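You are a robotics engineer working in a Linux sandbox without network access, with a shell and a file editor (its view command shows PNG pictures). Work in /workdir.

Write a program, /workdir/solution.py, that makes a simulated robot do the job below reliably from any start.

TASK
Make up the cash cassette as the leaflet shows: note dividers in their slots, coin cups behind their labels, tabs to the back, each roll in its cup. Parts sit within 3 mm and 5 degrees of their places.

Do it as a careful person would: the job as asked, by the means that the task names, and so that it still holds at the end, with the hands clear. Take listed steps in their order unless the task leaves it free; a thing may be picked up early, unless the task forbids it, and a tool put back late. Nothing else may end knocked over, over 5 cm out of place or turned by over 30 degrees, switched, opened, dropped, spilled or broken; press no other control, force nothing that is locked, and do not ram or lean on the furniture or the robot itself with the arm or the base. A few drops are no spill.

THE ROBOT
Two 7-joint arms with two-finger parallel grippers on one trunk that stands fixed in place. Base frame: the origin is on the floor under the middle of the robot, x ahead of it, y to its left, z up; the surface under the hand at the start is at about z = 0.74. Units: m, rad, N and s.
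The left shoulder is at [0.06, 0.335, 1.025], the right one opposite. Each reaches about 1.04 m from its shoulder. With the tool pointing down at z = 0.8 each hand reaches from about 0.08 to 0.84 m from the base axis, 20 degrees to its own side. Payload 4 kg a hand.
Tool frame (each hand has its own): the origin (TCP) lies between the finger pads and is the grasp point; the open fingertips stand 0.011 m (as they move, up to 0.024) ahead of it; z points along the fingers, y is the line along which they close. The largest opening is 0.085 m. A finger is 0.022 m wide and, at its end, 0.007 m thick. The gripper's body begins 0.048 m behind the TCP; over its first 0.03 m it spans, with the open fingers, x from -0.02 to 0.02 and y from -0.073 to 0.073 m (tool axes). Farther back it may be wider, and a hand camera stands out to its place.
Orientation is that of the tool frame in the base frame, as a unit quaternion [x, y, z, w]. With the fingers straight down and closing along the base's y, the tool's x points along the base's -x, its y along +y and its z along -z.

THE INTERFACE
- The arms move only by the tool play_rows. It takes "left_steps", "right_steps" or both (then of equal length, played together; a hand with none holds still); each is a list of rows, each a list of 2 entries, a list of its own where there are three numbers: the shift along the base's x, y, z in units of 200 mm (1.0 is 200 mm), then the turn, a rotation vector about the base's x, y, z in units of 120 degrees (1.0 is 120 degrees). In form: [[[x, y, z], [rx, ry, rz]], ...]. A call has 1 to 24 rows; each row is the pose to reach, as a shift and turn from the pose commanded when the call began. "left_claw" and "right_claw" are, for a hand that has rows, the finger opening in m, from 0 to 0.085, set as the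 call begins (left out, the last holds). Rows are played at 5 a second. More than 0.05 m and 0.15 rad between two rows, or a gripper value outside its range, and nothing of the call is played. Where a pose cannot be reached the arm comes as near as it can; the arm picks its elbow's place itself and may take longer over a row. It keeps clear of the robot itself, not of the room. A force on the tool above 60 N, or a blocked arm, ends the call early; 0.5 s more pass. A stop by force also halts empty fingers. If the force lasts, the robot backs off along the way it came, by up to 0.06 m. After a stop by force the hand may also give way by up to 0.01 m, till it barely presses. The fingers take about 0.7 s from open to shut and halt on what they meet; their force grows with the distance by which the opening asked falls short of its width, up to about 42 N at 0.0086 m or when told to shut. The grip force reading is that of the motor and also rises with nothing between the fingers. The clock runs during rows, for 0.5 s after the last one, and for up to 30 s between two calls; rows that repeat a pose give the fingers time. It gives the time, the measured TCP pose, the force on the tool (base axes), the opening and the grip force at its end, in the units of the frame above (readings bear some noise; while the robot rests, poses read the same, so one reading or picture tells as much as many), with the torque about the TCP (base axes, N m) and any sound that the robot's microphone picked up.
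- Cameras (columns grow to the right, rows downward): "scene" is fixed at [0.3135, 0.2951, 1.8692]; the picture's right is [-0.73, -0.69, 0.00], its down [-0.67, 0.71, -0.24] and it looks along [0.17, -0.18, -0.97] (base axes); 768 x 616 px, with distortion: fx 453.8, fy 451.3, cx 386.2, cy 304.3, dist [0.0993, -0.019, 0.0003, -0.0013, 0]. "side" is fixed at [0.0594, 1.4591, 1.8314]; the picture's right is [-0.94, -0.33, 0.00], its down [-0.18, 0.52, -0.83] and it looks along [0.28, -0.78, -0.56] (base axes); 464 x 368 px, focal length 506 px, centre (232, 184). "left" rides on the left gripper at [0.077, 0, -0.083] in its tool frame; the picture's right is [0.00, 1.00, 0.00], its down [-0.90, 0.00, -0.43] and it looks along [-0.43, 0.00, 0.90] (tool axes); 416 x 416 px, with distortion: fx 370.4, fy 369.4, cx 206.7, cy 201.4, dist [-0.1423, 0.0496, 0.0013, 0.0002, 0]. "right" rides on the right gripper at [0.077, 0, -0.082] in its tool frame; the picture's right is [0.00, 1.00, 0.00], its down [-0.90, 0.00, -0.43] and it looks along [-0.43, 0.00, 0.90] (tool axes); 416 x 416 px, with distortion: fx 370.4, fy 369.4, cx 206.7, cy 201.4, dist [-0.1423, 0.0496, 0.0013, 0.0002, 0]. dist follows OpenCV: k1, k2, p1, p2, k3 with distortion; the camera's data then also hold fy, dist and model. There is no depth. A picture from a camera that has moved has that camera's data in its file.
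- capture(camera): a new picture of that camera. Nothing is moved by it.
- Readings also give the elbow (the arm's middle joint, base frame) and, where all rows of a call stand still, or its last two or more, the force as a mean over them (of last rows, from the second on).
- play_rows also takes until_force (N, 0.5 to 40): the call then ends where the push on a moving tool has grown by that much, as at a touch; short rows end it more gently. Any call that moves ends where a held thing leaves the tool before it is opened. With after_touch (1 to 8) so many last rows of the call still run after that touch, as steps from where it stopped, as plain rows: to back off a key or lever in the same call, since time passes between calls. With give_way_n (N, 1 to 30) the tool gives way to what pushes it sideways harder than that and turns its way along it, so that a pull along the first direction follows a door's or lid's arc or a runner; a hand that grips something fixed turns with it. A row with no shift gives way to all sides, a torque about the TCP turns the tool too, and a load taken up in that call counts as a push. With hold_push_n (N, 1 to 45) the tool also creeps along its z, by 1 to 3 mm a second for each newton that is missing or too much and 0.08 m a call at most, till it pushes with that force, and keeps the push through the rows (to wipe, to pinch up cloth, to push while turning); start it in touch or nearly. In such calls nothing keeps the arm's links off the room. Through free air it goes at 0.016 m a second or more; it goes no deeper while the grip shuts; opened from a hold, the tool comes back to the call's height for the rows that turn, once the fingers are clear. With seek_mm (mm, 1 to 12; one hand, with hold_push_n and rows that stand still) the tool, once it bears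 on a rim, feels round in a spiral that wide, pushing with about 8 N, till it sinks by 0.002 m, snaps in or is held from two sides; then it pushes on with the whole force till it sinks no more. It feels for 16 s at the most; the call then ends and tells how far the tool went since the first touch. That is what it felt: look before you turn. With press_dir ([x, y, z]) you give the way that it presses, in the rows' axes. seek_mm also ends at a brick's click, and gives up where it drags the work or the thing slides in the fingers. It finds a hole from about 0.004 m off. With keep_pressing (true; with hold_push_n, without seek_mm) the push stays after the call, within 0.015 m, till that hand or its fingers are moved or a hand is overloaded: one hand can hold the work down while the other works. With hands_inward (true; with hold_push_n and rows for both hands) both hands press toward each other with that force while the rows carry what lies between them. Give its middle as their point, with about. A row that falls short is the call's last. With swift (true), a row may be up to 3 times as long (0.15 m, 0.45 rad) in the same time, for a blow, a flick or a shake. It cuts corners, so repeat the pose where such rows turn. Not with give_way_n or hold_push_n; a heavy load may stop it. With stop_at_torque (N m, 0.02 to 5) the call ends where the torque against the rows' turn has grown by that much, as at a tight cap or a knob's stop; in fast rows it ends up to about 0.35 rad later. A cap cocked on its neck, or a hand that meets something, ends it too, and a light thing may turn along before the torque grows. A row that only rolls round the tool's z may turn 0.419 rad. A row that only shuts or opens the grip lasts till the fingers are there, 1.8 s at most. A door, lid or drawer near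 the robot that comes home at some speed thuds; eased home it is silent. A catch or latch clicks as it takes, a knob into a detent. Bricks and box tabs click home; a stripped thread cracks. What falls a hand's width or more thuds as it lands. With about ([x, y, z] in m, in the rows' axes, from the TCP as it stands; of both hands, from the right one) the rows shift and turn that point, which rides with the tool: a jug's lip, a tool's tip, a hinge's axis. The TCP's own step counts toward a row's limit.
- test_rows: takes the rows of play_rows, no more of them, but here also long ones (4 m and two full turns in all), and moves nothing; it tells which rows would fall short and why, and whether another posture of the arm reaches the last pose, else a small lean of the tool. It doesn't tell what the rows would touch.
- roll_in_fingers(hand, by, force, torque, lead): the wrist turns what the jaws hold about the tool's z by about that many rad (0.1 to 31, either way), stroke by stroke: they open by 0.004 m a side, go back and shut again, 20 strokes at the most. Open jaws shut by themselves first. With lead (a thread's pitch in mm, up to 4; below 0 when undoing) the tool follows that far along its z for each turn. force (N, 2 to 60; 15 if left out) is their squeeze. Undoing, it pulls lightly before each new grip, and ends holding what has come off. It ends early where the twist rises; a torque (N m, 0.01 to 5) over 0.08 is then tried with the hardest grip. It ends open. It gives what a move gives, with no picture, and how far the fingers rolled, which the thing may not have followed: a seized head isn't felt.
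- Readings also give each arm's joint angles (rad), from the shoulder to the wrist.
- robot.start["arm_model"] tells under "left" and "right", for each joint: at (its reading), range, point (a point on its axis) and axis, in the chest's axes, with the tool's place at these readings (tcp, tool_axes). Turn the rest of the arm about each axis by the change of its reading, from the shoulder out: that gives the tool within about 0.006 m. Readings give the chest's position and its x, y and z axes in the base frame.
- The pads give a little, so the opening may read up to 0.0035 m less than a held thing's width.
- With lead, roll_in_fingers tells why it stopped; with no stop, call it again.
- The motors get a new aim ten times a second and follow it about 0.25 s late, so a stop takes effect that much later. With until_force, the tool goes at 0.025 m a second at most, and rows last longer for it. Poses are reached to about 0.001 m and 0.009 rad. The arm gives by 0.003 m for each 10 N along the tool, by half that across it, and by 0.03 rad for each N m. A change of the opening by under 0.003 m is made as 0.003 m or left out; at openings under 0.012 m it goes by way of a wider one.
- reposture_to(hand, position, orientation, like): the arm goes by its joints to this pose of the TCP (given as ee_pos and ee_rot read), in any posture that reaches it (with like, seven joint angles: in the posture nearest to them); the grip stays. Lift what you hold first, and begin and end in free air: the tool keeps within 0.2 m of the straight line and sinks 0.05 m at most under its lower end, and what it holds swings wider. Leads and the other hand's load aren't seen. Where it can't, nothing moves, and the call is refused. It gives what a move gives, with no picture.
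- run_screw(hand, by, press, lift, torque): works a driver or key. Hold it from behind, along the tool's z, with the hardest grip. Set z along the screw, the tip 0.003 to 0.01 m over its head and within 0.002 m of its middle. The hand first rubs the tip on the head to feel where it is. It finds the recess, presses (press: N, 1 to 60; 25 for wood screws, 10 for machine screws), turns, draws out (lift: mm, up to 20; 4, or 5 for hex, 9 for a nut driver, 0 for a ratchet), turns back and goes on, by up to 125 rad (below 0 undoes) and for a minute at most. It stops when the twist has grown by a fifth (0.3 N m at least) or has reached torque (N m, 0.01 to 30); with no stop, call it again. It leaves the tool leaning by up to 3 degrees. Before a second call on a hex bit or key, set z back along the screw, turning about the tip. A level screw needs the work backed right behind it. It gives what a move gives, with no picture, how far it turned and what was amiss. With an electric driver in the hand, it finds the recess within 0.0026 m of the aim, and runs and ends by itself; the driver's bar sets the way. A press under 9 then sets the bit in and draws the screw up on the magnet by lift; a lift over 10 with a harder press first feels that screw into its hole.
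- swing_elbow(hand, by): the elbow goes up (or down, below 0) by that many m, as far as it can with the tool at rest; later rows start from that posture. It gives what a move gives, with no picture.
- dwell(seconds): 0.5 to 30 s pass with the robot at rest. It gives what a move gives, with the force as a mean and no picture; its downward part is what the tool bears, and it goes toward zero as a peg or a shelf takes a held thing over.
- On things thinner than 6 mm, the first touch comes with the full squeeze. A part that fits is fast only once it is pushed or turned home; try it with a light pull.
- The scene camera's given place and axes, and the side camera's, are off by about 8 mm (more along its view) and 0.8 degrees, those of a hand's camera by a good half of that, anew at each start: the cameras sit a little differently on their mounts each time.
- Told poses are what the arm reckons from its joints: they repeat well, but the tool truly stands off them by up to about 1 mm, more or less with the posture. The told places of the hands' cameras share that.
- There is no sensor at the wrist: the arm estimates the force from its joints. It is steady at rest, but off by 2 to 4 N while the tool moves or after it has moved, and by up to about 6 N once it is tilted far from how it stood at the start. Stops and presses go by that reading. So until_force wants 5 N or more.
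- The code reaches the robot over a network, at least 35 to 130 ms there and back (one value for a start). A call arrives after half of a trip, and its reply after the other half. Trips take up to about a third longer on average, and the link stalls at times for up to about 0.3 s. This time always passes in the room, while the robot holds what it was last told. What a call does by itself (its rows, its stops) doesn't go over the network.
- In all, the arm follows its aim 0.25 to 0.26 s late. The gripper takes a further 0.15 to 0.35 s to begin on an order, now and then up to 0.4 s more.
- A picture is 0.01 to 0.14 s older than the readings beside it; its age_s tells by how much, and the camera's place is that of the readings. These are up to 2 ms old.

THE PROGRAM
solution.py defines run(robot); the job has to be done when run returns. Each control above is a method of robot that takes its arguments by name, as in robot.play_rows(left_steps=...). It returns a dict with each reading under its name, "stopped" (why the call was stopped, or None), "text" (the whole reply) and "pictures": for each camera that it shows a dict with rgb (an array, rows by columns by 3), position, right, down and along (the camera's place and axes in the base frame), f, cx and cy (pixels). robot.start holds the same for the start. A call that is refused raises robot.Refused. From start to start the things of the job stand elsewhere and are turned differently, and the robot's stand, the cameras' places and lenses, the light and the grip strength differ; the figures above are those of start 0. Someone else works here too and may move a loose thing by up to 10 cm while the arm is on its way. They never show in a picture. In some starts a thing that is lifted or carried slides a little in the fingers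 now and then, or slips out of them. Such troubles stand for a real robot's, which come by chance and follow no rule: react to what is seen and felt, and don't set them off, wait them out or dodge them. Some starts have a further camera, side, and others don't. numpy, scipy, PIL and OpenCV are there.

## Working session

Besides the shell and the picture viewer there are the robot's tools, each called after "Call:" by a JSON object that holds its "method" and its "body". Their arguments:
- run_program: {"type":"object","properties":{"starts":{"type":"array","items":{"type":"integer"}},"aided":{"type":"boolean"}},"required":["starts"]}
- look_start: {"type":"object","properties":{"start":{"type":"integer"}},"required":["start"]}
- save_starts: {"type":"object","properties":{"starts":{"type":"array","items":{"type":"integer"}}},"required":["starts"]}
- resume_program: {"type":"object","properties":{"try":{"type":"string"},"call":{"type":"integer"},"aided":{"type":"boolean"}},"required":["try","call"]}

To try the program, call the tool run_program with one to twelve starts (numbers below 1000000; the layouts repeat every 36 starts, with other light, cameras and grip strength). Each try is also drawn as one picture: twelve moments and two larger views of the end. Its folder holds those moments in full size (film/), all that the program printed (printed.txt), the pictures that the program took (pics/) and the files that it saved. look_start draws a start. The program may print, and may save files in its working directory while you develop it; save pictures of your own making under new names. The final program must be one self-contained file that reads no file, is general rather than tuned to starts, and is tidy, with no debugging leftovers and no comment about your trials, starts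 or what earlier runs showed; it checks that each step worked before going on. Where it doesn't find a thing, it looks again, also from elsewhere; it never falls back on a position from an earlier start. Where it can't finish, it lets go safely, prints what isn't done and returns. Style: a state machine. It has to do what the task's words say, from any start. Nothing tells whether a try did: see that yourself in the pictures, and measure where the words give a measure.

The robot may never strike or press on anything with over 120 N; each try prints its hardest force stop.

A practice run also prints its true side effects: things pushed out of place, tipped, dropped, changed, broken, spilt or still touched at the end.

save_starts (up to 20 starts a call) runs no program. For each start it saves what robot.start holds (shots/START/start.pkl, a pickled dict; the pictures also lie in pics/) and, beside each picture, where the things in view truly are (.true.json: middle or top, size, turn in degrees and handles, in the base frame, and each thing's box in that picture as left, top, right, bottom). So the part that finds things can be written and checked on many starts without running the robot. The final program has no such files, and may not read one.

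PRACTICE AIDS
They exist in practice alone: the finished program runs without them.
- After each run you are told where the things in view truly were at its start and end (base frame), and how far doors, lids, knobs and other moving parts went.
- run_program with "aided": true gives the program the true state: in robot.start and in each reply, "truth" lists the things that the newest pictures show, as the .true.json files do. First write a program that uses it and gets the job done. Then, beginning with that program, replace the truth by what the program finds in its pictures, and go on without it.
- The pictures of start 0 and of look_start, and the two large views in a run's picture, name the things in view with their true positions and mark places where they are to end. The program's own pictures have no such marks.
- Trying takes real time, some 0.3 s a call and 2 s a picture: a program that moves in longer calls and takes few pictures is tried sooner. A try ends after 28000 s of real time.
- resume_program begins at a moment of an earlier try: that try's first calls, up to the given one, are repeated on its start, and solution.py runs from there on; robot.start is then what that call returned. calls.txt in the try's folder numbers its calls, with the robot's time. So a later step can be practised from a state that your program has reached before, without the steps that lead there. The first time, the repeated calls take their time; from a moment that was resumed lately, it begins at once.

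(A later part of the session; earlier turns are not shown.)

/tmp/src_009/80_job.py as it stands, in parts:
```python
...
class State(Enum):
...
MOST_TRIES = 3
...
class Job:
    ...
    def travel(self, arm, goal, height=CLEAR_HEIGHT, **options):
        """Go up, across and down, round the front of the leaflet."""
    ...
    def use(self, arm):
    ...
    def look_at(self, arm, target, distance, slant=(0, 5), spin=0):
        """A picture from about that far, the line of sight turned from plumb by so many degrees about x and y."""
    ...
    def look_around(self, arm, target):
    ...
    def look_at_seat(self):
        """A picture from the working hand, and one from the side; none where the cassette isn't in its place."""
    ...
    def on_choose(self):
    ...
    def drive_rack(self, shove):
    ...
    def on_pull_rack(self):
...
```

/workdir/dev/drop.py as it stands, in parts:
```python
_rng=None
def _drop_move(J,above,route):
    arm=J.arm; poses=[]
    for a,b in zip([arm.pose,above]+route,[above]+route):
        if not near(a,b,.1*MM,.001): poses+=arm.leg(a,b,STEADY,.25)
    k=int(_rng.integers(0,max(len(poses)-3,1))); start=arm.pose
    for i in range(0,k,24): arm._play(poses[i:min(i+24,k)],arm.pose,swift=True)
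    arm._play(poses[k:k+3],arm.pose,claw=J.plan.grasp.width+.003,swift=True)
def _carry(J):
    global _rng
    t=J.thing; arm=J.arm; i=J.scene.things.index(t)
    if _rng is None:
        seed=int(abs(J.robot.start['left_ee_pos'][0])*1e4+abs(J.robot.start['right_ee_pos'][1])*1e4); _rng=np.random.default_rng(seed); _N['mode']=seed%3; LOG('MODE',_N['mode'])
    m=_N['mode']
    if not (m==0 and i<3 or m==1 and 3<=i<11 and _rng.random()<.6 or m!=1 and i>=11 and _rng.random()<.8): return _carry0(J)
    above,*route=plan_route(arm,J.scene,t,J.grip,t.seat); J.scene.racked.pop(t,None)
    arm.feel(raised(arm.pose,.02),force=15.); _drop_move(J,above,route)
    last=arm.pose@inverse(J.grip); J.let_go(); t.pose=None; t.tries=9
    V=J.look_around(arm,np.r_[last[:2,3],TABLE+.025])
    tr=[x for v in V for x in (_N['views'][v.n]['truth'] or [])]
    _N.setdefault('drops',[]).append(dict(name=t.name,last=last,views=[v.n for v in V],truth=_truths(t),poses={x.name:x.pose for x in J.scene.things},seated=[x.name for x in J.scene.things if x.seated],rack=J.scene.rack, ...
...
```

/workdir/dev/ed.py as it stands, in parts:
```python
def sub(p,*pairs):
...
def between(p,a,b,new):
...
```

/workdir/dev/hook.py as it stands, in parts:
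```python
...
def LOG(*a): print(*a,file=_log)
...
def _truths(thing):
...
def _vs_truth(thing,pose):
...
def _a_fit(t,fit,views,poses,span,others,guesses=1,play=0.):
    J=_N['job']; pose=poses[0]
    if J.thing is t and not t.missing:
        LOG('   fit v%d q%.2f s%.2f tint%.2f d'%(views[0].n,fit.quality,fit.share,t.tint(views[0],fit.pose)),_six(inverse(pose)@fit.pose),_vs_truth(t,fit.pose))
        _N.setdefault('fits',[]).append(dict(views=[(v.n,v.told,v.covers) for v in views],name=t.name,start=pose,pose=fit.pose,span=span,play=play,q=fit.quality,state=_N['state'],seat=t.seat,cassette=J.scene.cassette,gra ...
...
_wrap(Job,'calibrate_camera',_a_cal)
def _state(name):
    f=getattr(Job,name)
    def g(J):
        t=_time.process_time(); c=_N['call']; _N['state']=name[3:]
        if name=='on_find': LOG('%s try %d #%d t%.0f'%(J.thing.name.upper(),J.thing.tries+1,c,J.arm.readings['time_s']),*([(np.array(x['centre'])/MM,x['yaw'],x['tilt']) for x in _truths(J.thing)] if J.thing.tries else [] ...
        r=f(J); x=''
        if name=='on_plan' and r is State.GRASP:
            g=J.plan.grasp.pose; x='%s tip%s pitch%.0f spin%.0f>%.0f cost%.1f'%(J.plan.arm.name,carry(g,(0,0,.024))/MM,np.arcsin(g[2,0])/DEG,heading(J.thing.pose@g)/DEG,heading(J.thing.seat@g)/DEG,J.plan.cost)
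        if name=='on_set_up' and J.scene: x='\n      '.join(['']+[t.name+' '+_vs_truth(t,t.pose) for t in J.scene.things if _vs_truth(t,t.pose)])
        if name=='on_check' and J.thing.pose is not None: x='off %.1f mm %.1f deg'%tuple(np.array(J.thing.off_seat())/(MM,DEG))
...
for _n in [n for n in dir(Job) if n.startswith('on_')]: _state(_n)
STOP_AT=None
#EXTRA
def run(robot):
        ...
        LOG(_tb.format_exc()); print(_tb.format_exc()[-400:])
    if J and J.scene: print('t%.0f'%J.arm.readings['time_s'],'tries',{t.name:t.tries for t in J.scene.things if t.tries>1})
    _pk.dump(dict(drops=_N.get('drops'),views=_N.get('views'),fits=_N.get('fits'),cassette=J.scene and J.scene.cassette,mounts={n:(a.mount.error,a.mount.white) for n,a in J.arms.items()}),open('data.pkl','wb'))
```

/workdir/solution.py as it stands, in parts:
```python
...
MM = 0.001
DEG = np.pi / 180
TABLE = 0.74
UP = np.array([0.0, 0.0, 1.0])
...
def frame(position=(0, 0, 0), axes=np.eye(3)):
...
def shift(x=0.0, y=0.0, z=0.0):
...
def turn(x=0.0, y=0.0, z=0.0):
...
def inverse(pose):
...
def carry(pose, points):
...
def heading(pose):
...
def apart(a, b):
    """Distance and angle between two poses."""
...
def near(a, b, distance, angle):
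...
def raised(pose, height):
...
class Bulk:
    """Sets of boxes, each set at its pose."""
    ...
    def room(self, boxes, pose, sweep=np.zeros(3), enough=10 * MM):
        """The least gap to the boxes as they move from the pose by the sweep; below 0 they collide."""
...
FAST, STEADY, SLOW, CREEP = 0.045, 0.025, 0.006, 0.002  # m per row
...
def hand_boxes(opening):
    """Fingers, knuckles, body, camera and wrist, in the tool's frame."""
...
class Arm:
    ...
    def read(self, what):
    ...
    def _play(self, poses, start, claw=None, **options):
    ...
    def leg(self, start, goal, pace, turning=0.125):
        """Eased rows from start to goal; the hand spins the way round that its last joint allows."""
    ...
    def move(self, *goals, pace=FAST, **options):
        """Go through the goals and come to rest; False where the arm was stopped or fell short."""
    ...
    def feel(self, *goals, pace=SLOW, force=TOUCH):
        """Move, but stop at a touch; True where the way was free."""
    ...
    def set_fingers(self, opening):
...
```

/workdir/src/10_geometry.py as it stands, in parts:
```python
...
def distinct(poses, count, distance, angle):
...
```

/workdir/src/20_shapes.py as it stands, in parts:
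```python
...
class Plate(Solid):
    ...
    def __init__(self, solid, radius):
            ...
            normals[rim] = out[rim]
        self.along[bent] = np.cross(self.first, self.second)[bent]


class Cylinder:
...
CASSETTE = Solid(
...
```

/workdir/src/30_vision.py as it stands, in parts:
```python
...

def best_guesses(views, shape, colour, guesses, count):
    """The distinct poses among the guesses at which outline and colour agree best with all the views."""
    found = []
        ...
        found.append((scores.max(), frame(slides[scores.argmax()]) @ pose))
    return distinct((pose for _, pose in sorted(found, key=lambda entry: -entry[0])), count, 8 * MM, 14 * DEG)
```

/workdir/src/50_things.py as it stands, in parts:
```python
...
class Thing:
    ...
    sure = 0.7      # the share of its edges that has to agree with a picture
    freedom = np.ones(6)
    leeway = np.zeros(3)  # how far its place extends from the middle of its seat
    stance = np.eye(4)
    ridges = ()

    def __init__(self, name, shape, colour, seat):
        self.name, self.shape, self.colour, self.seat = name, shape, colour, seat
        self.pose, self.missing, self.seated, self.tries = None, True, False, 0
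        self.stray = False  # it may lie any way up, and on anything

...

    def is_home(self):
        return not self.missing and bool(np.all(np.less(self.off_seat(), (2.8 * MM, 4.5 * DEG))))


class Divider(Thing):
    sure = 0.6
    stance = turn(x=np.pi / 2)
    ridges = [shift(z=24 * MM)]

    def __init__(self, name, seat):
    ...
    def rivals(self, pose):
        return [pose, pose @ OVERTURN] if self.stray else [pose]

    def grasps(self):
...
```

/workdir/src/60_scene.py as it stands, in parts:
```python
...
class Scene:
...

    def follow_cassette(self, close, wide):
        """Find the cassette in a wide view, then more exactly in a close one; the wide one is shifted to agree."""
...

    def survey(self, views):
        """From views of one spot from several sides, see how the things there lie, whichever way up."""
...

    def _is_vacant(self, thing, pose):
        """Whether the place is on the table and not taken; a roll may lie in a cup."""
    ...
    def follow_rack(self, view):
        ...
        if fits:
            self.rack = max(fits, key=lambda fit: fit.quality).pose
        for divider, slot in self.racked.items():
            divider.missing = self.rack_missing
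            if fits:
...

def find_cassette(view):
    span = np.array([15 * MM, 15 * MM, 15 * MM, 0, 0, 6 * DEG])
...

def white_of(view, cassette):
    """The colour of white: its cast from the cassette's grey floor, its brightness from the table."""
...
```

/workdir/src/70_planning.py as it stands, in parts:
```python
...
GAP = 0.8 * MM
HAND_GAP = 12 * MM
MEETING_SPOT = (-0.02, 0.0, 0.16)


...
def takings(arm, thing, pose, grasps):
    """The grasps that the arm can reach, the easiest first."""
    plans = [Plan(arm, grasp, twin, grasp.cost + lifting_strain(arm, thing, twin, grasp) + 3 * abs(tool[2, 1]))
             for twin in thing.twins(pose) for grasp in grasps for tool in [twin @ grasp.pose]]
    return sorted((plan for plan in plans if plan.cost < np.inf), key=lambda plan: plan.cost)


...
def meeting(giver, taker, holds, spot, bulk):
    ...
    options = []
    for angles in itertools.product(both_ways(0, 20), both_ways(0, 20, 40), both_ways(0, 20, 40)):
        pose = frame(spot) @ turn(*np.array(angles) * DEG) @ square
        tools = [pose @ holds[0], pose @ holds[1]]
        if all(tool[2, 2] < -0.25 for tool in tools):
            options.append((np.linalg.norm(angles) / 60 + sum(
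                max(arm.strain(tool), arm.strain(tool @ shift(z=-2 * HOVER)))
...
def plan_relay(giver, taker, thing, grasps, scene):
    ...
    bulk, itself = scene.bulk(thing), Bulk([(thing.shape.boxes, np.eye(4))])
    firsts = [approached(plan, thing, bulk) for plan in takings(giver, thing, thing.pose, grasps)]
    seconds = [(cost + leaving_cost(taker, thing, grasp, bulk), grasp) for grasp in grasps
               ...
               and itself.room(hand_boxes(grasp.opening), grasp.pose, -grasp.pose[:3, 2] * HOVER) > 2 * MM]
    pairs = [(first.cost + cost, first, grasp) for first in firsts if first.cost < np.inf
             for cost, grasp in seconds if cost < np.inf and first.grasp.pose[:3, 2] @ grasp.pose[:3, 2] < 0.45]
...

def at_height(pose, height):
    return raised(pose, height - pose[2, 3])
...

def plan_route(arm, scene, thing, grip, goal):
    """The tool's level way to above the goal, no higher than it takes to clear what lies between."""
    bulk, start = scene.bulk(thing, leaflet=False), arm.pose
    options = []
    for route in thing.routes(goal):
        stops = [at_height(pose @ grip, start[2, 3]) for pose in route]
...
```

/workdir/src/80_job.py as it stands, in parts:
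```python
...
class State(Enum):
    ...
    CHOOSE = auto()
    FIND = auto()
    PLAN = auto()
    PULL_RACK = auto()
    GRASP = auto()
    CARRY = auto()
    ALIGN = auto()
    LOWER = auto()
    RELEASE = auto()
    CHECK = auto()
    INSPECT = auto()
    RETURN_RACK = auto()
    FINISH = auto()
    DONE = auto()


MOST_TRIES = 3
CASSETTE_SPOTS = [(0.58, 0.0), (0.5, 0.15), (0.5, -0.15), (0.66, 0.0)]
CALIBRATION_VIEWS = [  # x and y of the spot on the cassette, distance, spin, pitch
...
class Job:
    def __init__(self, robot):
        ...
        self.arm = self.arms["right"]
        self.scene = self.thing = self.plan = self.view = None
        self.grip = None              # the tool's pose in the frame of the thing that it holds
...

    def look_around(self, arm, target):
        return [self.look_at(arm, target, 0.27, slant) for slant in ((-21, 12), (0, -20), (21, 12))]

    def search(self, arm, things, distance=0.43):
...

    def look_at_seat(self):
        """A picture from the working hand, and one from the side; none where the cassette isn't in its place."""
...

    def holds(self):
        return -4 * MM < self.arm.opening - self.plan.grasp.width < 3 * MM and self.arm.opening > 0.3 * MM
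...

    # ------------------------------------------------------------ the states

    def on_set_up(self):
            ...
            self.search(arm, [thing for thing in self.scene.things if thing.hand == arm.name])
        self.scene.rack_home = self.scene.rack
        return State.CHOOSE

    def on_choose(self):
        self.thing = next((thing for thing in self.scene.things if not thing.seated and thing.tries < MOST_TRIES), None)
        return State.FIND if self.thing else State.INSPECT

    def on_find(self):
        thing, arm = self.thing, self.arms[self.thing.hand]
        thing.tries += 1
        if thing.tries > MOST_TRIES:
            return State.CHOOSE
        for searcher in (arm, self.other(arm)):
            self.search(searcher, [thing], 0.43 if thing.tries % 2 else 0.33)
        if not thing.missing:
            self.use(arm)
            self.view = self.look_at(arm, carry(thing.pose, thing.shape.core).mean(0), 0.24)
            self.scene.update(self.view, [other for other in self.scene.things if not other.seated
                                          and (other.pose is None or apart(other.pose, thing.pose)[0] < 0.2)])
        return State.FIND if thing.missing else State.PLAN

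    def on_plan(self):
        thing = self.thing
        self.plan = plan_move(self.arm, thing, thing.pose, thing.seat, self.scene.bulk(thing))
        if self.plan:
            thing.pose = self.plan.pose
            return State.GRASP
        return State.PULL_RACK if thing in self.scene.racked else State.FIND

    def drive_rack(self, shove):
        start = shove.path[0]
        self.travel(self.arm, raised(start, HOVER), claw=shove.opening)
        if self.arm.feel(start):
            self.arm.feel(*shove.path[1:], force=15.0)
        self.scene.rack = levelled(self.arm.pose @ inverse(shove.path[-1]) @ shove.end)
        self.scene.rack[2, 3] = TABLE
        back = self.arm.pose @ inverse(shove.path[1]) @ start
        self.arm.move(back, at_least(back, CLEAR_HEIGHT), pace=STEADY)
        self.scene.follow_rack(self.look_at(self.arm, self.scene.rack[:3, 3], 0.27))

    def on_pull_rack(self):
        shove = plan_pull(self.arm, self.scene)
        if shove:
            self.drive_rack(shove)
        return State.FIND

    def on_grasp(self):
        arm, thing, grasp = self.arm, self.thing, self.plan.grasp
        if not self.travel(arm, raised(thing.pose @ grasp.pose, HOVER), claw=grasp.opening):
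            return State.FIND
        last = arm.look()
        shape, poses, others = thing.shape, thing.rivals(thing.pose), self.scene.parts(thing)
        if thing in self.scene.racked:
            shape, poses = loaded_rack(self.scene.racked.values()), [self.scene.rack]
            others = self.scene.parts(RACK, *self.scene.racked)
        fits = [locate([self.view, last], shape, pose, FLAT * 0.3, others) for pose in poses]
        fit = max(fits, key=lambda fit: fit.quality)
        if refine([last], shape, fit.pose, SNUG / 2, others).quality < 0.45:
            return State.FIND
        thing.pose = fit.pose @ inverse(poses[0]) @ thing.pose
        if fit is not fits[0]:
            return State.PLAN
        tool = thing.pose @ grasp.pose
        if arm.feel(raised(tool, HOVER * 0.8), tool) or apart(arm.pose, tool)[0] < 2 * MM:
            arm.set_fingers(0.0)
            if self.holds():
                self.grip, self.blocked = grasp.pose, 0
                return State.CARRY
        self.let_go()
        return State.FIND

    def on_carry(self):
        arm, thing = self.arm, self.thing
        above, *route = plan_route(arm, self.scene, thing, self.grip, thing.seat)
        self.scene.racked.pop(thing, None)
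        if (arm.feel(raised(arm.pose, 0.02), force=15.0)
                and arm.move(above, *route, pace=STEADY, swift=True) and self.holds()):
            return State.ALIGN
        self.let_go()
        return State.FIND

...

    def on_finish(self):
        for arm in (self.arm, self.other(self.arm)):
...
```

View /workdir/view/a.png

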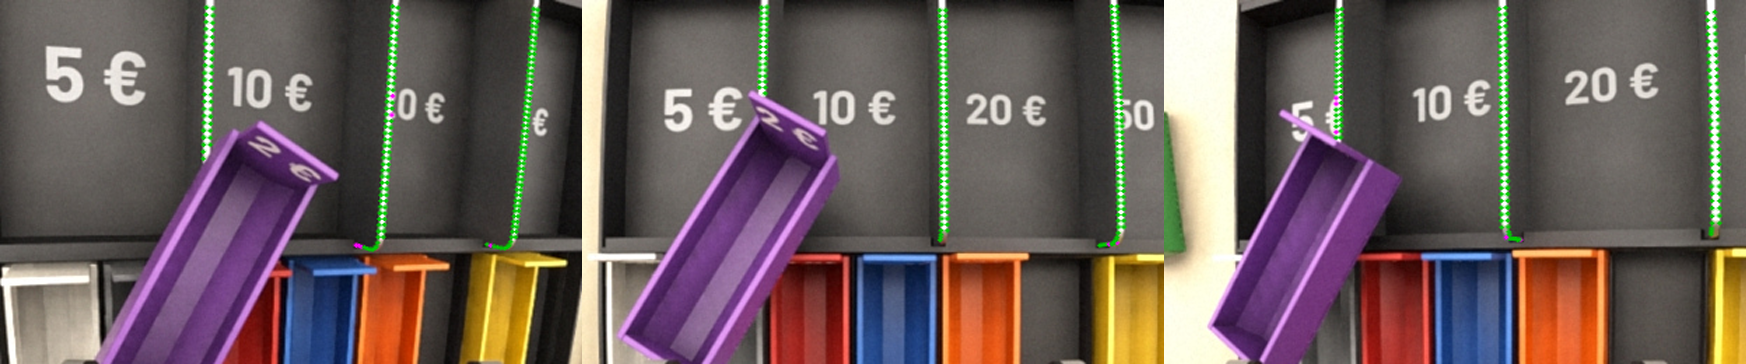

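```bash
cd /workdir; W=120 dev/lg 009_start12 'MIDDLE NOTE DIVIDER try 1' 'LEFT NOTE' | head -14;  W=120 dev/lg 009_start5 '50 CT ROLL try 1' '1 EURO' | head -16; W=120 dev/lg 009_start3 'LEFT NOTE DIVIDER try 1' 'try 2' | head; grep -h -B1 "check>" runs/009_start{0,3,5,12,14}/log.txt | grep -E "q0\.[578]" | cut -c1-150
```

```text
MIDDLE NOTE DIVIDER try 1 #58 t133
 rack v26 False [796. -228. -97.5] ['err[-0. -1. -0.] yaw-1 tilt0']
 plan>PULL_RACK #61 
 rack v27 False [779.5 -224.1 -102.6] ['err[-0.5 -0.1 -0.] yaw-1 tilt0']
 pull_rack>FIND #67 cpu1.8 
MIDDLE NOTE DIVIDER try 2 #67 t154 (array([646., 12., 771.]), -180.0, 0) (array([780., -224., 769.]), -102.0, 0) (array(
 rack v28 False [779.5 -224.1 -102.6] ['err[-0.5 -0.1 -0.] yaw-1 tilt0']
 plan>GRASP #68 right tip[0.1 0. 0.3] pitch24 spin77>-0 cost1.1
 fingers 0: w 2.9 f 38 F [-1.2 1.6 1.3]
 carry>ALIGN #75 F[-1.5 1.3 -2.] w2.9
 fit v31 q0.95 s0.71 tint1.00 d [-0.3 0.3 0. 0. 0.4 -0.] err[0.7 -0.2 0.2] yaw-0 tilt0
 fit v33 q0.92 s0.71 tint1.00 d [0.4 -0.1 0.1 0.1 -0.1 -0.1] err[0.5 -0.7 0.1] yaw-0 tilt4
 lower>RELEASE #85 F[-0.7 -0.3 -1.1] w2.9
 fit v35 q0.50 s0.96 tint0.00 d [-1. 1.3 0.9 -0.2 0.1 -0.2] err[-1.5 2.4 0.9] yaw-0 tilt0
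50 CT ROLL try 1 #371 t705
 fit v134 q0.94 s1.00 tint1.00 d [-0.5 6.1 0. 0. 0. 0.1] 
 plan>GRASP #373 right tip[0. 0. -10.3] pitch0 spin5>-0 cost5.0
 #376 STOP  11 (right hand): force
 feel stop: off [-0. -0.2 14.4] F [1.7 -0.8 2.2] w 34.0
 grasp>FIND #378 
50 CT ROLL try 2 #378 t716
 fit v136 q0.98 s1.00 tint1.00 d [-0.1 0. 0. 0. 0. 0.] 
 plan>GRASP #380 right tip[0. 0. -10.3] pitch0 spin5>-0 cost4.9
 #383 STOP  12 (right hand): force
 feel stop: off [0.5 -0.3 14.4] F [0.2 -1.7 2.5] w 34.0
 grasp>FIND #385 
50 CT ROLL try 3 #385 t726
 find>CHOOSE #385 
LEFT NOTE DIVIDER try 1 #79 t183
 rack v33 False [775.7 -336.8 -104.1] ['err[-0.3 1.4 -0.] yaw-0 tilt0']
 plan>PULL_RACK #82 
 rack v34 False [770.5 -335.1 -109.] ['err[1.8 0.5 -0.] yaw0 tilt5']
 pull_rack>FIND #88 
   fit v158 q0.52 s0.76 tint0.81 d [-9.7  2.   0.7  0.   0.2 -1.4] 
   fit v25 q0.76 s0.73 tint0.96 d [12.   0.2 -0.3 -0.2  0.   0.1] err[12.5 -0.4  0. ] yaw-0 tilt0
   fit v35 q0.50 s0.96 tint0.00 d [-1.   1.3  0.9 -0.2  0.1 -0.2] err[-1.5  2.4  0.9] yaw-0 tilt0
   fit v115 q0.78 s0.95 tint0.64 d [-0.1 -0.8  0.7  0.  -0.2 -0.1] err[-0.3  2.   1.5] yaw0 tilt90
   fit v150 q0.85 s1.00 tint1.00 d [-0.2 -0.3  0.9  0.  -0.   2.7] 
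```

```bash
cd /workdir; cat runs/00[89]_start*/log.txt | grep -E "anchor|WEAK" | awk '{q=substr($0,match($0,/ q[01]/)+2,4); if(NR%2) a[int(q*20)]++; else b[int(q*20)]++} END{for(i=0;i<=20;i++) if(a[i]+b[i]) printf "%.2f:%d/%d ",i/20,a[i],b[i]}'
cd dev && cat > t.py <<'E'
from ed import *
sub('20_shapes.py','''        self.along[bent] = np.cross(self.first, self.second)[bent]
''','''        self.along[bent] = np.cross(self.first, self.second)[bent]
        self.core = lattice(solid * (1, 1, 1.9), (7, 1, 3))  # its faces mirror, but its upper rim is always bright
''')
sub('50_things.py','''    leeway = np.zeros(3)  # how far its place extends from the middle of its seat
''','',
'''    sure = 0.6
''','''    sure = 0.6
    coloured = 0.25
    leeway = np.array([12 * MM, 0, 0])
''','''    freedom = np.ones(6)
''','''    coloured = 0.45  # the share of it that has to show its colour
    leeway = np.array([2 * MM, 2 * MM, 0])  # an offset that doesn't count, since its seat encloses it
    freedom = np.ones(6)
''','''        return [pose, pose @ OVERTURN] if self.stray else [pose]
''','''        return [rival for rival in (pose, pose @ OVERTURN) if rival[2, 2] > -0.8]
''','''        self.pose, self.missing, self.seated, self.tries = None, True, False, 0
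''','''        self.pose, self.missing, self.seated = None, True, False
        self.tries = self.postponed = 0
        self.misgrasps = []  # poses of the tool at which a grasp failed
''')
sub('70_planning.py','''    plans = [Plan(arm, grasp, twin, grasp.cost + lifting_strain(arm, thing, twin, grasp) + 3 * abs(tool[2, 1]))
''','''    plans = [Plan(arm, grasp, twin, grasp.cost + lifting_strain(arm, thing, twin, grasp) + 3 * abs(tool[2, 1])
                  + sum(2 * abs(tool[:, 1] @ failed[:, 1]) for failed in thing.misgrasps
                        if np.linalg.norm(tool[:, 3] - failed[:, 3]) < 12 * MM))
''','''    for angles in itertools.product(both_ways(0, 20), both_ways(0, 20, 40), both_ways(0, 20, 40)):
        pose = frame(spot) @ turn(*np.array(angles) * DEG) @ square''','''    for lift, *angles in itertools.product((0, 0.04), both_ways(0, 20), both_ways(0, 20), both_ways(0, 20, 40)):
        pose = frame(spot + UP * lift) @ turn(*np.array(angles) * DEG) @ square''','np.linalg.norm(angles) / 60 + sum(','lift / 0.04 + np.linalg.norm(angles) / 60 + sum(','(-0.02, 0.0, 0.16)','(-0.02, 0.0, 0.13)',
'''    firsts = [approached(plan, thing, bulk) for plan in takings(giver, thing, thing.pose, grasps)]''','''    firsts = [approached(plan, thing, bulk) for plan in takings(giver, thing, thing.pose, grasps)[:1500]]''',
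'first.cost + cost, first','RELAY_COST + first.cost + cost, first','HAND_GAP = 12 * MM\n','HAND_GAP = 12 * MM\nRELAY_COST = 2.0\n',
'def plan_route(arm, scene, thing, grip, goal):','def plan_route(arm, scene, thing, grip, routes):','level way to above the goal','level way along one of the routes','for route in thing.routes(goal):','for route in routes:',
'''def at_height''','''def plan_recovery(arms, thing, scene):
    """The easiest way for either hand, or both, to seat a thing however it lies."""
    grasps, bulk = [*thing.grasps(), *thing.rare_grasps()], scene.bulk(thing)
    plans = [plan_move(arm, thing, thing.pose, grasps, bulk) for arm in arms]
    if not any(plan and plan.cost < 2 * RELAY_COST + thing.drop / (6 * MM) for plan in plans):
        plans += [plan_relay(*pair, thing, grasps, scene) for pair in (arms, arms[::-1])]
    return min(filter(None, plans), key=lambda plan: plan.cost + (plan.arm is not arms[0]), default=None)


def at_height''')
between('60_scene.py','    def follow_cassette','        fine = ','''    def _seek_cassette(self, view):
        """Fits of the cassette, with all that sits in it, wherever it may be in the view."""
        known, fits = self.cassette, []
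        for fit in cassette_sightings(view):
            self.move_cassette(fit.pose)
            fits.append(self._sight_cassette(view))
        self.move_cassette(known)
        return [fit for fit in fits if fit.quality > 0.7 and fit.share > 0.15]

    def follow_cassette(self, close, wide):
        """Find the cassette in a wide view, then more exactly in a close one; the wide one is shifted to agree."""
        rough = self._sight_cassette(wide)
        if rough.quality < 0.7:
            rough = max([rough, *self._seek_cassette(wide)], key=lambda fit: fit.quality)
        if rough.quality < 0.5:
            return False
        self.move_cassette(rough.pose)
''')
between('60_scene.py','def find_cassette','def white_of','''def cassette_sightings(view):
    span = np.array([15 * MM, 15 * MM, 15 * MM, 0, 0, 6 * DEG])
    fits = [locate([view], CASSETTE, pose, span, slack=FREE)
            for pose in candidates(view, CASSETTE, DARK, shift(z=TABLE), 3, 36, tile=140)]
    if fits:
        best = max(fits, key=lambda fit: fit.quality)
        fits += [locate([view], CASSETTE, best.pose @ shift(y=y * MM), span / 2, slack=FREE) for y in (44, -44)]
    return fits


def find_cassette(view):
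    fits = [fit for fit in cassette_sightings(view) if fit.quality > 0.55 and fit.share > 0.4]
    return max(fits, key=lambda fit: fit.quality).pose if fits else None


''')
between('60_scene.py','    def survey','    def _is_vacant','''    def survey(self, views, wanted):
        """From views of one spot, see how the wanted thing and all others there lie; gives those things."""
        fit = locate(views, CASSETTE, on_table(self.cassette), NUDGE, self.parts(CASSETTE), SNUG)
        if fit.quality > 0.6 and fit.share > 0.2:
            self.move_cassette(fit.pose)
        things = [wanted] + [thing for thing in self.things if thing is not wanted and thing not in self.racked
                             and thing.pose is not None and thing.is_in_view(views)]
        for thing in things:
            self._examine(views, thing)
        return things

    def _examine(self, views, thing):
        fit = self._follow(views, thing)
        if fit.quality < (0.9 if thing.stray else thing.sure):
            fit = max([fit, *self._discover(views, thing)], key=lambda fit: fit.quality)
        thing.missing = fit.quality < (0.7 if thing.missing else 0.5)
        upset = (thing.missing or thing.stray or thing.seated
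                 or not any(near(twin, thing.pose, 3 * MM, 4 * DEG) for twin in thing.twins(fit.pose)))
        if upset and not thing.missing:
            thing.pose = thing.twins(fit.pose)[0]
        thing.seated = thing.is_home()
        thing.stray = upset and not thing.seated

    def _follow(self, views, thing):
        if thing.pose is None:
            return Fit(None)
        fit = thing.fit(views, thing.rivals(thing.pose), FREE * 0.3, self.parts(thing), 3)
        return fit if self._is_likely(views, thing, fit, 0.4) else Fit(None)

    def _discover(self, views, thing):
        others = self.parts(thing)
        poses = (pose for pose in ranked_guesses(views, thing.shape, thing.colour, thing.guesses(views))
                 if self._is_vacant(thing, pose))
        fits = [thing.fit(views, [pose], FREE * 0.4, others) for pose in distinct(poses, 30, 8 * MM, 14 * DEG)]
        fits = sorted((fit for fit in fits if self._is_likely(views, thing, fit)), key=lambda fit: -fit.quality)
        fits = [thing.fit(views, [pose], FREE * 0.3, others, 3) for fit in fits[:3] for pose in thing.rivals(fit.pose)]
        return [fit for fit in fits if fit.quality > 0.7 and self._is_likely(views, thing, fit)]

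    def _is_likely(self, views, thing, fit, strictness=1.0):
        """Whether enough of it shows, in its colour, where nothing else is."""
        fixed = Bulk([(CASSETTE.boxes, self.cassette), (TABLE_TOP, self.middle)])
        return (fit.share > 0.45 * strictness and thing.tint(views, fit.pose) > thing.coloured * strictness
                and fixed.room(thing.shape.boxes, fit.pose) > -7 * MM and self._is_vacant(thing, fit.pose))

    def is_barred(self, thing):
        """Whether a stray thing lies over its seat."""
        return any(Bulk([(other.shape.boxes, other.pose)]).room(thing.shape.boxes, thing.seat, UP * 0.1) < MM
                   for other in self.things if other.stray and not other.missing and other is not thing)

''')
sub('30_vision.py','def best_guesses(views, shape, colour, guesses, count):','def ranked_guesses(views, shape, colour, guesses):','The distinct poses among the guesses at which outline and colour agree best with all the views.','The best pose of each guess, in the order of how well outline and colour agree with all the views.',
'return distinct((pose for _, pose in sorted(found, key=lambda entry: -entry[0])), count, 8 * MM, 14 * DEG)','return [pose for _, pose in sorted(found, key=lambda entry: -entry[0])]')
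sub('50_things.py','''    def is_home(self):''','''    def is_in_view(self, views):
        return np.mean([view.shows(carry(self.pose, self.shape.core)) for view in views]) > 0.9

    def is_home(self):''')
sub('80_job.py','''    FIND = auto()
''','''    FIND = auto()
    HUNT = auto()
''','''    ALIGN = auto()
''','''    HAND_OVER = auto()
    ALIGN = auto()
''','''    RELEASE = auto()
''','''    SET_DOWN = auto()
''','''    INSPECT = auto()
    RETURN_RACK = auto()
''','''    RETURN_RACK = auto()
    INSPECT = auto()
''','MOST_TRIES = 3','MOST_TRIES = 10\nSIDESTEPS = np.array([0, 0, 0.7, -0.7, 1.4, -1.4]) * MM  # for each attempt at a seat',
'self.scene = self.thing = self.plan = self.view = None','self.scene = self.thing = self.plan = None\n        self.views = []               # in which the thing was last found',
'''    def look_around(self, arm, target):
        return [self.look_at(arm, target, 0.27, slant) for slant in ((-21, 12), (0, -20), (21, 12))]
''','''    def survey(self, thing, spot, distance=0.27):
        """Look at a spot from three sides, for the thing and whatever else lies there."""
        aside = spot[1] - self.scene.middle[1, 3]
        self.use(self.other(self.arm) if aside * self.arm.side < -0.12 else self.arm)
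        self.views = [self.look_at(self.arm, np.r_[spot[:2], TABLE + 0.025], distance, slant)
                      for slant in ((-21, 12), (0, -20), (21, 12))]
        return self.scene.survey(self.views, thing)
''')
between('80_job.py','    def holds(self)','    # ------------------------------------------------------------ the states','''    # ------------------------------------------------------------ holding

    def holds(self, plan=None):
        plan = plan or self.plan
        return max(plan.grasp.width - 5 * MM, 0.8 * MM) < plan.arm.opening < plan.grasp.width + 3 * MM

    def measure_grip(self, views, looseness=1):
        """See where the thing sits in the fingers; it slides mostly in the plane of the pads."""
        thing, across = self.thing, np.abs(self.grip[:3, 1]) > 0.7
        span = np.r_[10 * MM * ~across, 10 * DEG * across]
        play = np.r_[1.5 * MM * across, 0.8 * DEG * ~across] * looseness
        thing.pose = self.arm.pose @ inverse(self.grip)
        poses = [thing.pose @ turn(x=skew * DEG) for skew in (both_ways(0, 8, 16, 24) if self.plan.grasp.grope else [0])]
        fit = thing.fit(views, poses, span, self.scene.parts(thing), 3, play)
        if fit.quality < 0.7:
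            fit = max(fit, thing.fit(views, poses, span * 2.5, self.scene.parts(thing), 5, play), key=lambda fit: fit.quality)
        if fit.quality > 0.5:
            thing.pose, self.grip = fit.pose, inverse(fit.pose) @ self.arm.pose
        return fit.quality > 0.5

    def let_go(self, back=UP * 0.02):
        self.arm.set_fingers(self.plan.grasp.opening)
        clear = frame(back) @ self.arm.pose
        self.arm.move(clear, at_least(clear, CLEAR_HEIGHT + 0.02), pace=STEADY)

''')
between('80_job.py','    def on_choose','    def drive_rack','''    def on_choose(self):
        undone = [thing for thing in self.scene.things if not thing.seated]
        if not undone or any(thing.tries >= MOST_TRIES for thing in undone):
            return State.RETURN_RACK
        self.thing = min((thing for thing in undone if type(thing) is type(undone[0])), key=lambda thing: thing.postponed)
        self.thing.tries += 1
        return State.HUNT if self.thing.stray else State.FIND

    def on_find(self):
        """Look for a thing that is expected to rest as it was laid out."""
        scene, thing, arm = self.scene, self.thing, self.arms[self.thing.hand]
        for distance in (0.43, 0.43, 0.33):
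            self.search(arm, [thing], distance)
            if not thing.missing:
                self.use(arm)
                self.views = [self.look_at(arm, thing.middle(thing.pose), 0.24)]
                scene.update(self.views[0], [other for other in scene.things if not other.seated
                                             and (other.pose is None or apart(other.pose, thing.pose)[0] < 0.2)])
            if not thing.missing:
                return State.PLAN
        return State.HUNT

    def on_hunt(self):
        """Look for a thing that may lie anyhow: where it was last seen, round there, then everywhere."""
        scene, thing = self.scene, self.thing
        scene.racked.pop(thing, None)
        thing.stray = True
        spots = [carry(scene.middle, (x, y, 0)) for x, y in itertools.product((-0.07, 0.07, 0.2), np.arange(-4, 5) * 0.15)]
        looks = [(spot, 0.3) for spot in spots]
        if thing.pose is not None:
            last = thing.middle(thing.pose)
            looks = [(last, 0.27), (last, 0.36)] + sorted(looks, key=lambda look: np.linalg.norm(look[0] - last))
        for spot, distance in looks:
            self.survey(thing, spot, distance)
            if not thing.missing and (distance > 0.27 or np.linalg.norm((thing.middle(thing.pose) - spot)[:2]) > 0.06):
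                self.survey(thing, thing.middle(thing.pose))
            if not thing.missing:
                return State.CHOOSE if thing.seated else State.PLAN
        thing.tries += MOST_TRIES // 2
        return State.CHOOSE

    def on_plan(self):
        scene, thing = self.scene, self.thing
        self.plan = None
        if not scene.is_barred(thing):
            if not thing.stray:
                self.plan = plan_move(self.arm, thing, thing.pose, thing.grasps(), scene.bulk(thing))
            if not self.plan and thing in scene.racked and not thing.postponed:
                return State.PULL_RACK
            self.plan = self.plan or plan_recovery([self.arm, self.other(self.arm)], thing, scene)
        if not self.plan:
            thing.postponed += 1
            return State.CHOOSE
        thing.pose = self.plan.pose
        return State.GRASP

''')
between('80_job.py','    def on_pull_rack','    def on_finish','''    def on_pull_rack(self):
        shove = plan_pull(self.arm, self.scene)
        if not shove:
            self.thing.postponed += 1
            return State.PLAN
        self.drive_rack(shove)
        return State.CHOOSE

    def look_again(self):
        """From just above the thing, correct its pose; False where it doesn't lie as it was thought to."""
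        scene, thing, last = self.scene, self.thing, self.arm.look()
        shape, poses, others, span = thing.shape, thing.rivals(thing.pose), scene.parts(thing), FLAT * 0.3
        if thing.stray:
            poses, span = [thing.pose], FREE * thing.freedom * 0.15
        if thing in scene.racked:
            shape, poses, others = loaded_rack(scene.racked.values()), [scene.rack], scene.parts(RACK, *scene.racked)
        fits = [locate([*self.views, last], shape, pose, span, others) for pose in poses]
        fit = max(fits, key=lambda fit: fit.quality)
        if refine([last], shape, fit.pose, SNUG / 2, others).quality < 0.45 - 0.04 * (thing.tries - 1):
            return False
        thing.pose = fit.pose @ inverse(poses[0]) @ thing.pose
        return fit is fits[0]

    def on_grasp(self):
        thing, plan = self.thing, self.plan
        arm, grasp = plan.arm, plan.grasp
        self.use(arm)
        if not self.travel(arm, frame(plan.back) @ plan.tool, CLEAR_HEIGHT + 0.06 * thing.stray, claw=grasp.opening):
            thing.misgrasps.append(plan.tool)
            return State.CHOOSE
        if not self.look_again():
            return State.CHOOSE
        tool = thing.pose @ grasp.pose
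        if arm.feel(frame(plan.back * 0.8) @ tool, tool) or apart(arm.pose, tool)[0] < 2 * MM:
            if grasp.grope:
                arm.feel(tool @ shift(z=grasp.grope), pace=CREEP)
            arm.set_fingers(0.0)
            if self.holds():
                self.grip, self.blocked = inverse(thing.pose) @ arm.pose, 0
                return State.CARRY
        self.let_go(plan.back)
        thing.misgrasps.append(tool)
        thing.stray = thing.stray or len(thing.misgrasps) > 1 + (thing in self.scene.racked)
        return State.CHOOSE

    def on_carry(self):
        arm, thing, relay = self.arm, self.thing, self.plan.relay
        route = plan_route(arm, self.scene, thing, self.grip, [[relay.pose]] if relay else thing.routes(thing.seat))
        if relay:
            route.append(relay.pose @ self.grip)
        self.scene.racked.pop(thing, None)
        if arm.feel(raised(arm.pose, 0.02), force=20.0) and arm.move(*route, pace=STEADY, swift=True) and self.holds():
            return State.HAND_OVER if relay else State.ALIGN
        if self.holds():
            thing.misgrasps.append(self.plan.tool)
        return State.SET_DOWN

    def on_hand_over(self):
        giver, thing, relay = self.arm, self.thing, self.plan.relay
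        taker, hover = relay.arm, shift(z=-HOVER)
        self.travel(taker, relay.tool @ hover @ hover, claw=relay.grasp.opening)
        for _ in range(5):
            views = [giver.look(), taker.look()]
            for view, arm in zip(views, (taker, giver)):
                view.cover(hand_boxes(arm.opening), arm.pose)
            if not (self.holds() and self.measure_grip(views, 3)):
                break
            tool = thing.pose @ relay.grasp.pose
            if near(taker.pose, tool @ hover, 6 * MM, 5 * DEG) and taker.feel(tool @ hover, tool):
                taker.set_fingers(0.0)
                if self.holds(relay):
                    self.let_go((thing.pose @ inverse(self.plan.pose))[:3, :3] @ self.plan.back * 1.5)
                    self.use(taker)
                    self.plan, self.grip = relay, relay.grasp.pose
                    return State.CARRY
                taker.set_fingers(relay.grasp.opening)
            taker.move(tool @ hover, pace=STEADY)
        taker.move(taker.pose @ hover, pace=STEADY)
        self.use(giver)
        return State.SET_DOWN

    def way_in(self):
        """The tool's poses from above the seat down to where the thing is let go."""
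        thing = self.thing
        height = release_height(self.scene.bulk(thing), grasping_boxes(self.plan.grasp), thing.seat @ self.grip, 0.1)
        height = np.clip(height, 0.5 * MM, thing.drop + 6 * MM)
        steps = thing.entry(self.blocked)
        return [thing.seat @ shift(y=SIDESTEPS[self.blocked]) @ step @ self.grip
                for step in (at_least(steps[0], height + 3 * MM), *steps[1:], shift(*steps[-1][:2, 3], height))]

    def on_align(self):
        arm = self.arm
        for look in range(4):
            views = self.look_at_seat(look // 2)
            if not self.holds():
                return State.SET_DOWN
            if not views:
                continue
            seen = self.measure_grip(views)
            mouth = self.way_in()[0]
            if np.linalg.norm((mouth - arm.pose)[:2, 3]) > 0.05:
                return State.CARRY
            there = near(arm.pose, mouth, 2 * MM, 2 * DEG)
            arm.feel(at_least(arm.pose, mouth[2, 3]), at_least(mouth, arm.pose[2, 3]), mouth)
            if there and seen:
                break
        return State.LOWER if views else State.SET_DOWN

    def on_lower(self):
        arm, (mouth, *steps, last) = self.arm, self.way_in()
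        if self.holds() and (not steps or (arm.feel(steps[0], pace=CREEP) and arm.move(*steps[1:], pace=CREEP))):
            arm.feel(last, pace=CREEP * 1.5)
        if not self.holds():
            return State.SET_DOWN
        if arm.pose[2, 3] < max(last[2, 3] + 3 * MM, (self.thing.seat @ self.grip)[2, 3] + 11 * MM):
            self.let_go()
            return State.CHECK
        self.blocked += 1
        if self.blocked == len(SIDESTEPS):
            return State.SET_DOWN
        arm.move(at_least(arm.pose, mouth[2, 3] + 8 * MM), pace=SLOW)
        return State.ALIGN

    def on_set_down(self):
        """The thing has slipped out, or can't be brought farther: then it is lowered till it rests."""
        arm, thing = self.arm, self.thing
        if self.holds():
            arm.feel(raised(arm.pose, TABLE - thing.foot(arm.pose @ inverse(self.grip))))
        thing.pose, thing.missing, thing.stray = arm.pose @ inverse(self.grip), True, True
        self.let_go()
        return State.CHOOSE

    def on_check(self):
        thing = self.thing
        thing.pose, thing.stray = thing.seat, False
        views = self.look_at_seat()
        if views:
            fit = thing.fit(views, thing.rivals(thing.seat), IN_SEAT, self.scene.parts(thing), 1, SNUG / 2)
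            if fit.quality > 0.82 and thing.tint(views, fit.pose) > thing.coloured / 2:
                thing.pose = fit.pose
                thing.seated = thing.is_home()
        return State.CHOOSE if thing.seated else State.HUNT

    def on_return_rack(self):
        scene = self.scene
        if scene.rack is None or self.pushes == 3 or rack_astray(scene, scene.rack) < 0.5:
            return State.INSPECT
        self.pushes += 1
        self.use(self.arms["right"])
        scene.follow_rack(self.look_at(self.arm, scene.rack[:3, 3], 0.27))
        shove = plan_push(self.arm, scene)
        if shove:
            self.drive_rack(shove)
        return State.RETURN_RACK

    def on_inspect(self):
        """Look once more at all that has been seated."""
        self.inspections += 1
        seated = unseen = [thing for thing in self.scene.things if thing.seated]
        while unseen:
            group = [thing.seat[:3, 3] for thing in unseen if apart(thing.seat, unseen[0].seat)[0] < 0.135]
            seen = self.survey(unseen[0], np.mean(group, 0), 0.29)
            unseen = [thing for thing in unseen if thing not in seen]
        return State.FINISH if self.inspections == 3 or all(thing.seated for thing in seated) else State.CHOOSE

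''')
between('80_job.py','    def look_at_seat','    # ------------------------------------------------------------ holding','''    def look_at_seat(self, aside=0):
        """A picture from the working hand, and one from the side; none where the cassette isn't found."""
        helper = self.other(self.arm)
        side = self.look_at(helper, np.r_[self.thing.seat[:2, 3], TABLE + 0.065], 0.31 + 0.07 * aside,
                            (-47 * helper.side, -15 * aside), 90 * helper.side)
        views = [self.arm.look(), side]
        return views if self.scene.follow_cassette(*views) else []

''')
sub('80_job.py','CASSETTE_SPOTS =','IN_SEAT = np.array([6 * MM, 3 * MM, 0, 0, 0, 3 * DEG])\nCASSETTE_SPOTS =','        self.scene.rack_home = self.scene.rack\n','')
sub('60_scene.py','''            self.rack = max(fits, key=lambda fit: fit.quality).pose
''','''            self.rack = max(fits, key=lambda fit: fit.quality).pose
            self.rack_home = self.rack if self.rack_home is None else self.rack_home
''')
h=open('hook.py').read()
h=h.replace("t.tint(views[0],fit.pose)","t.tint(views,fit.pose)").replace("if J.thing is t and not t.missing:","if J.thing is t and not t.missing and _N['state'] not in ('hunt','inspect'):")
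h=h.replace("""        if name=='on_find': LOG('%s try %d #%d t%.0f'%(J.thing.name.upper(),J.thing.tries+1,c,J.arm.readings['time_s']),*([(np.array(x['centre'])/MM,x['yaw'],x['tilt']) for x in _truths(J.thing)] if J.thing.tries else []))
        r=f(J); x=''
""","""        r=f(J); x=''
        if name=='on_choose' and r in(State.FIND,State.HUNT): LOG('%s try %d #%d t%.0f'%(J.thing.name.upper(),J.thing.tries,c,J.arm.readings['time_s']))
        if J.thing: _N.setdefault('story',{}).setdefault(J.thing.name,[]).append(name[3:]+'>'+r.name)
""")
h=h.replace("""            g=J.plan.grasp.pose; x='%s tip%s pitch%.0f spin%.0f>%.0f cost%.1f'%(J.plan.arm.name,carry(g,(0,0,.024))/MM,np.arcsin(g[2,0])/DEG,heading(J.thing.pose@g)/DEG,heading(J.thing.seat@g)/DEG,J.plan.cost)""",
"""            x=_gs(J.plan)+(' => '+_gs(J.plan.relay) if J.plan.relay else '')+' cost%.1f'%J.plan.cost""")
h=h.replace("def _state(name):","""def _gs(p):
    g=p.grasp; return '%s w%.0f tip%s z%s'%(p.arm.name[0],g.width/MM,np.rint(carry(g.pose,(0,0,tip_reach(g.width)))/MM).astype(int),np.round(g.pose[:3,2],1))
def _snap(s): return dict(poses={x.name:x.pose for x in s.things},flags={x.name:(x.missing,x.stray,x.seated) for x in s.things},racked=[x.name for x in s.racked],rack=s.rack,cassette=s.cassette,middle=s.middle,mat=list(s.mat))
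_survey0=Scene.survey
def _survey(s,V,w):
    d=dict(name=w.name,views=[v.n for v in V],before=_snap(s)); r=_survey0(s,V,w); d['after']=_snap(s); _N.setdefault('drops',[]).append(d)
    for t in r:
        if t is w or d['before']['flags'][t.name]!=d['after']['flags'][t.name]:
            LOG('   survey v%d'%V[0].n,t.name,'MISSING' if t.missing else ('seated' if t.seated else 'stray %s up%s'%(np.rint(carry(inverse(s.cassette),t.middle(t.pose))/MM),t.pose[2,:3]))+' q%.2f '%refine(V,t.shape,t.pose,FREE*1e-3,s.parts(t),(2,)).quality+_vs_truth(t,t.pose).split(' yaw')[0])
    return r
Scene.survey=_survey
def _state(name):""")
h=h.replace("'tries',{t.name:t.tries for t in J.scene.things if t.tries>1})","'; '.join(n.replace(' note divider','D').replace(' ','')+':'+w for n,e in _N.get('story',{}).items() for w in [''.join(_CODE.get(k,'') for k in e)] if w))")
h=h.replace("STOP_AT=None","STOP_AT=None\n_CODE={'carry>SET_DOWN':'d','align>SET_DOWN':'a','lower>SET_DOWN':'l','hand_over>SET_DOWN':'X','hand_over>CARRY':'H','grasp>CHOOSE':'g','plan>CHOOSE':'N','check>HUNT':'c','lower>ALIGN':'b','pull_rack>CHOOSE':'p','pull_rack>PLAN':'P','find>HUNT':'F','hunt>CHOOSE':'.','nudge>CHOOSE':'n'}")
open('hook.py','w').write(h)
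open('drop.py','w').write('''_rng=None
P_DROP={Divider:.7,Cup:.4,Roll:.3}
_move0=Arm.move
def _move(arm,*goals,**k):
    global _rng
    J=_N['job']
    if not k.get('swift') or J.thing.stray: return _move0(arm,*goals,**k)
    if _rng is None: _rng=np.random.default_rng(int(np.asarray(J.robot.start['pictures']['left']['rgb']).sum()))
    if _rng.random()>P_DROP[type(J.thing)]: return _move0(arm,*goals,**k)
    poses=[]
    for a,b in zip((arm.pose,)+goals,goals):
        if not near(a,b,.1*MM,.001): poses+=arm.leg(a,b,STEADY,.25)+[b]
    poses+=poses[-1:]*3; n=int(_rng.integers(0,len(poses)-3))
    for i in range(0,n,24):
        if not arm._play(poses[i:min(i+24,n)],arm.pose,swift=True): return False
    arm._play(poses[n:n+3],arm.pose,claw=min(J.plan.grasp.width+.003,.085),swift=True)
    _move0(arm,raised(arm.pose,.05),claw=J.plan.grasp.opening); arm.set_fingers(0); LOG('   DROP')
    return False
Arm.move=_move
''')
E
python3 t.py; cd ..; dev/build.sh /workdir/dev/drop.py; python3 -m pyflakes solution.py 2>/dev/null | head
```

```text
0.55:2/5 0.60:3/9 0.65:22/14 0.70:36/19 0.75:38/48 0.80:33/67 0.85:72/105 0.90:37/36 0.95:39/5 1.00:27/0 2043 solution.py
```

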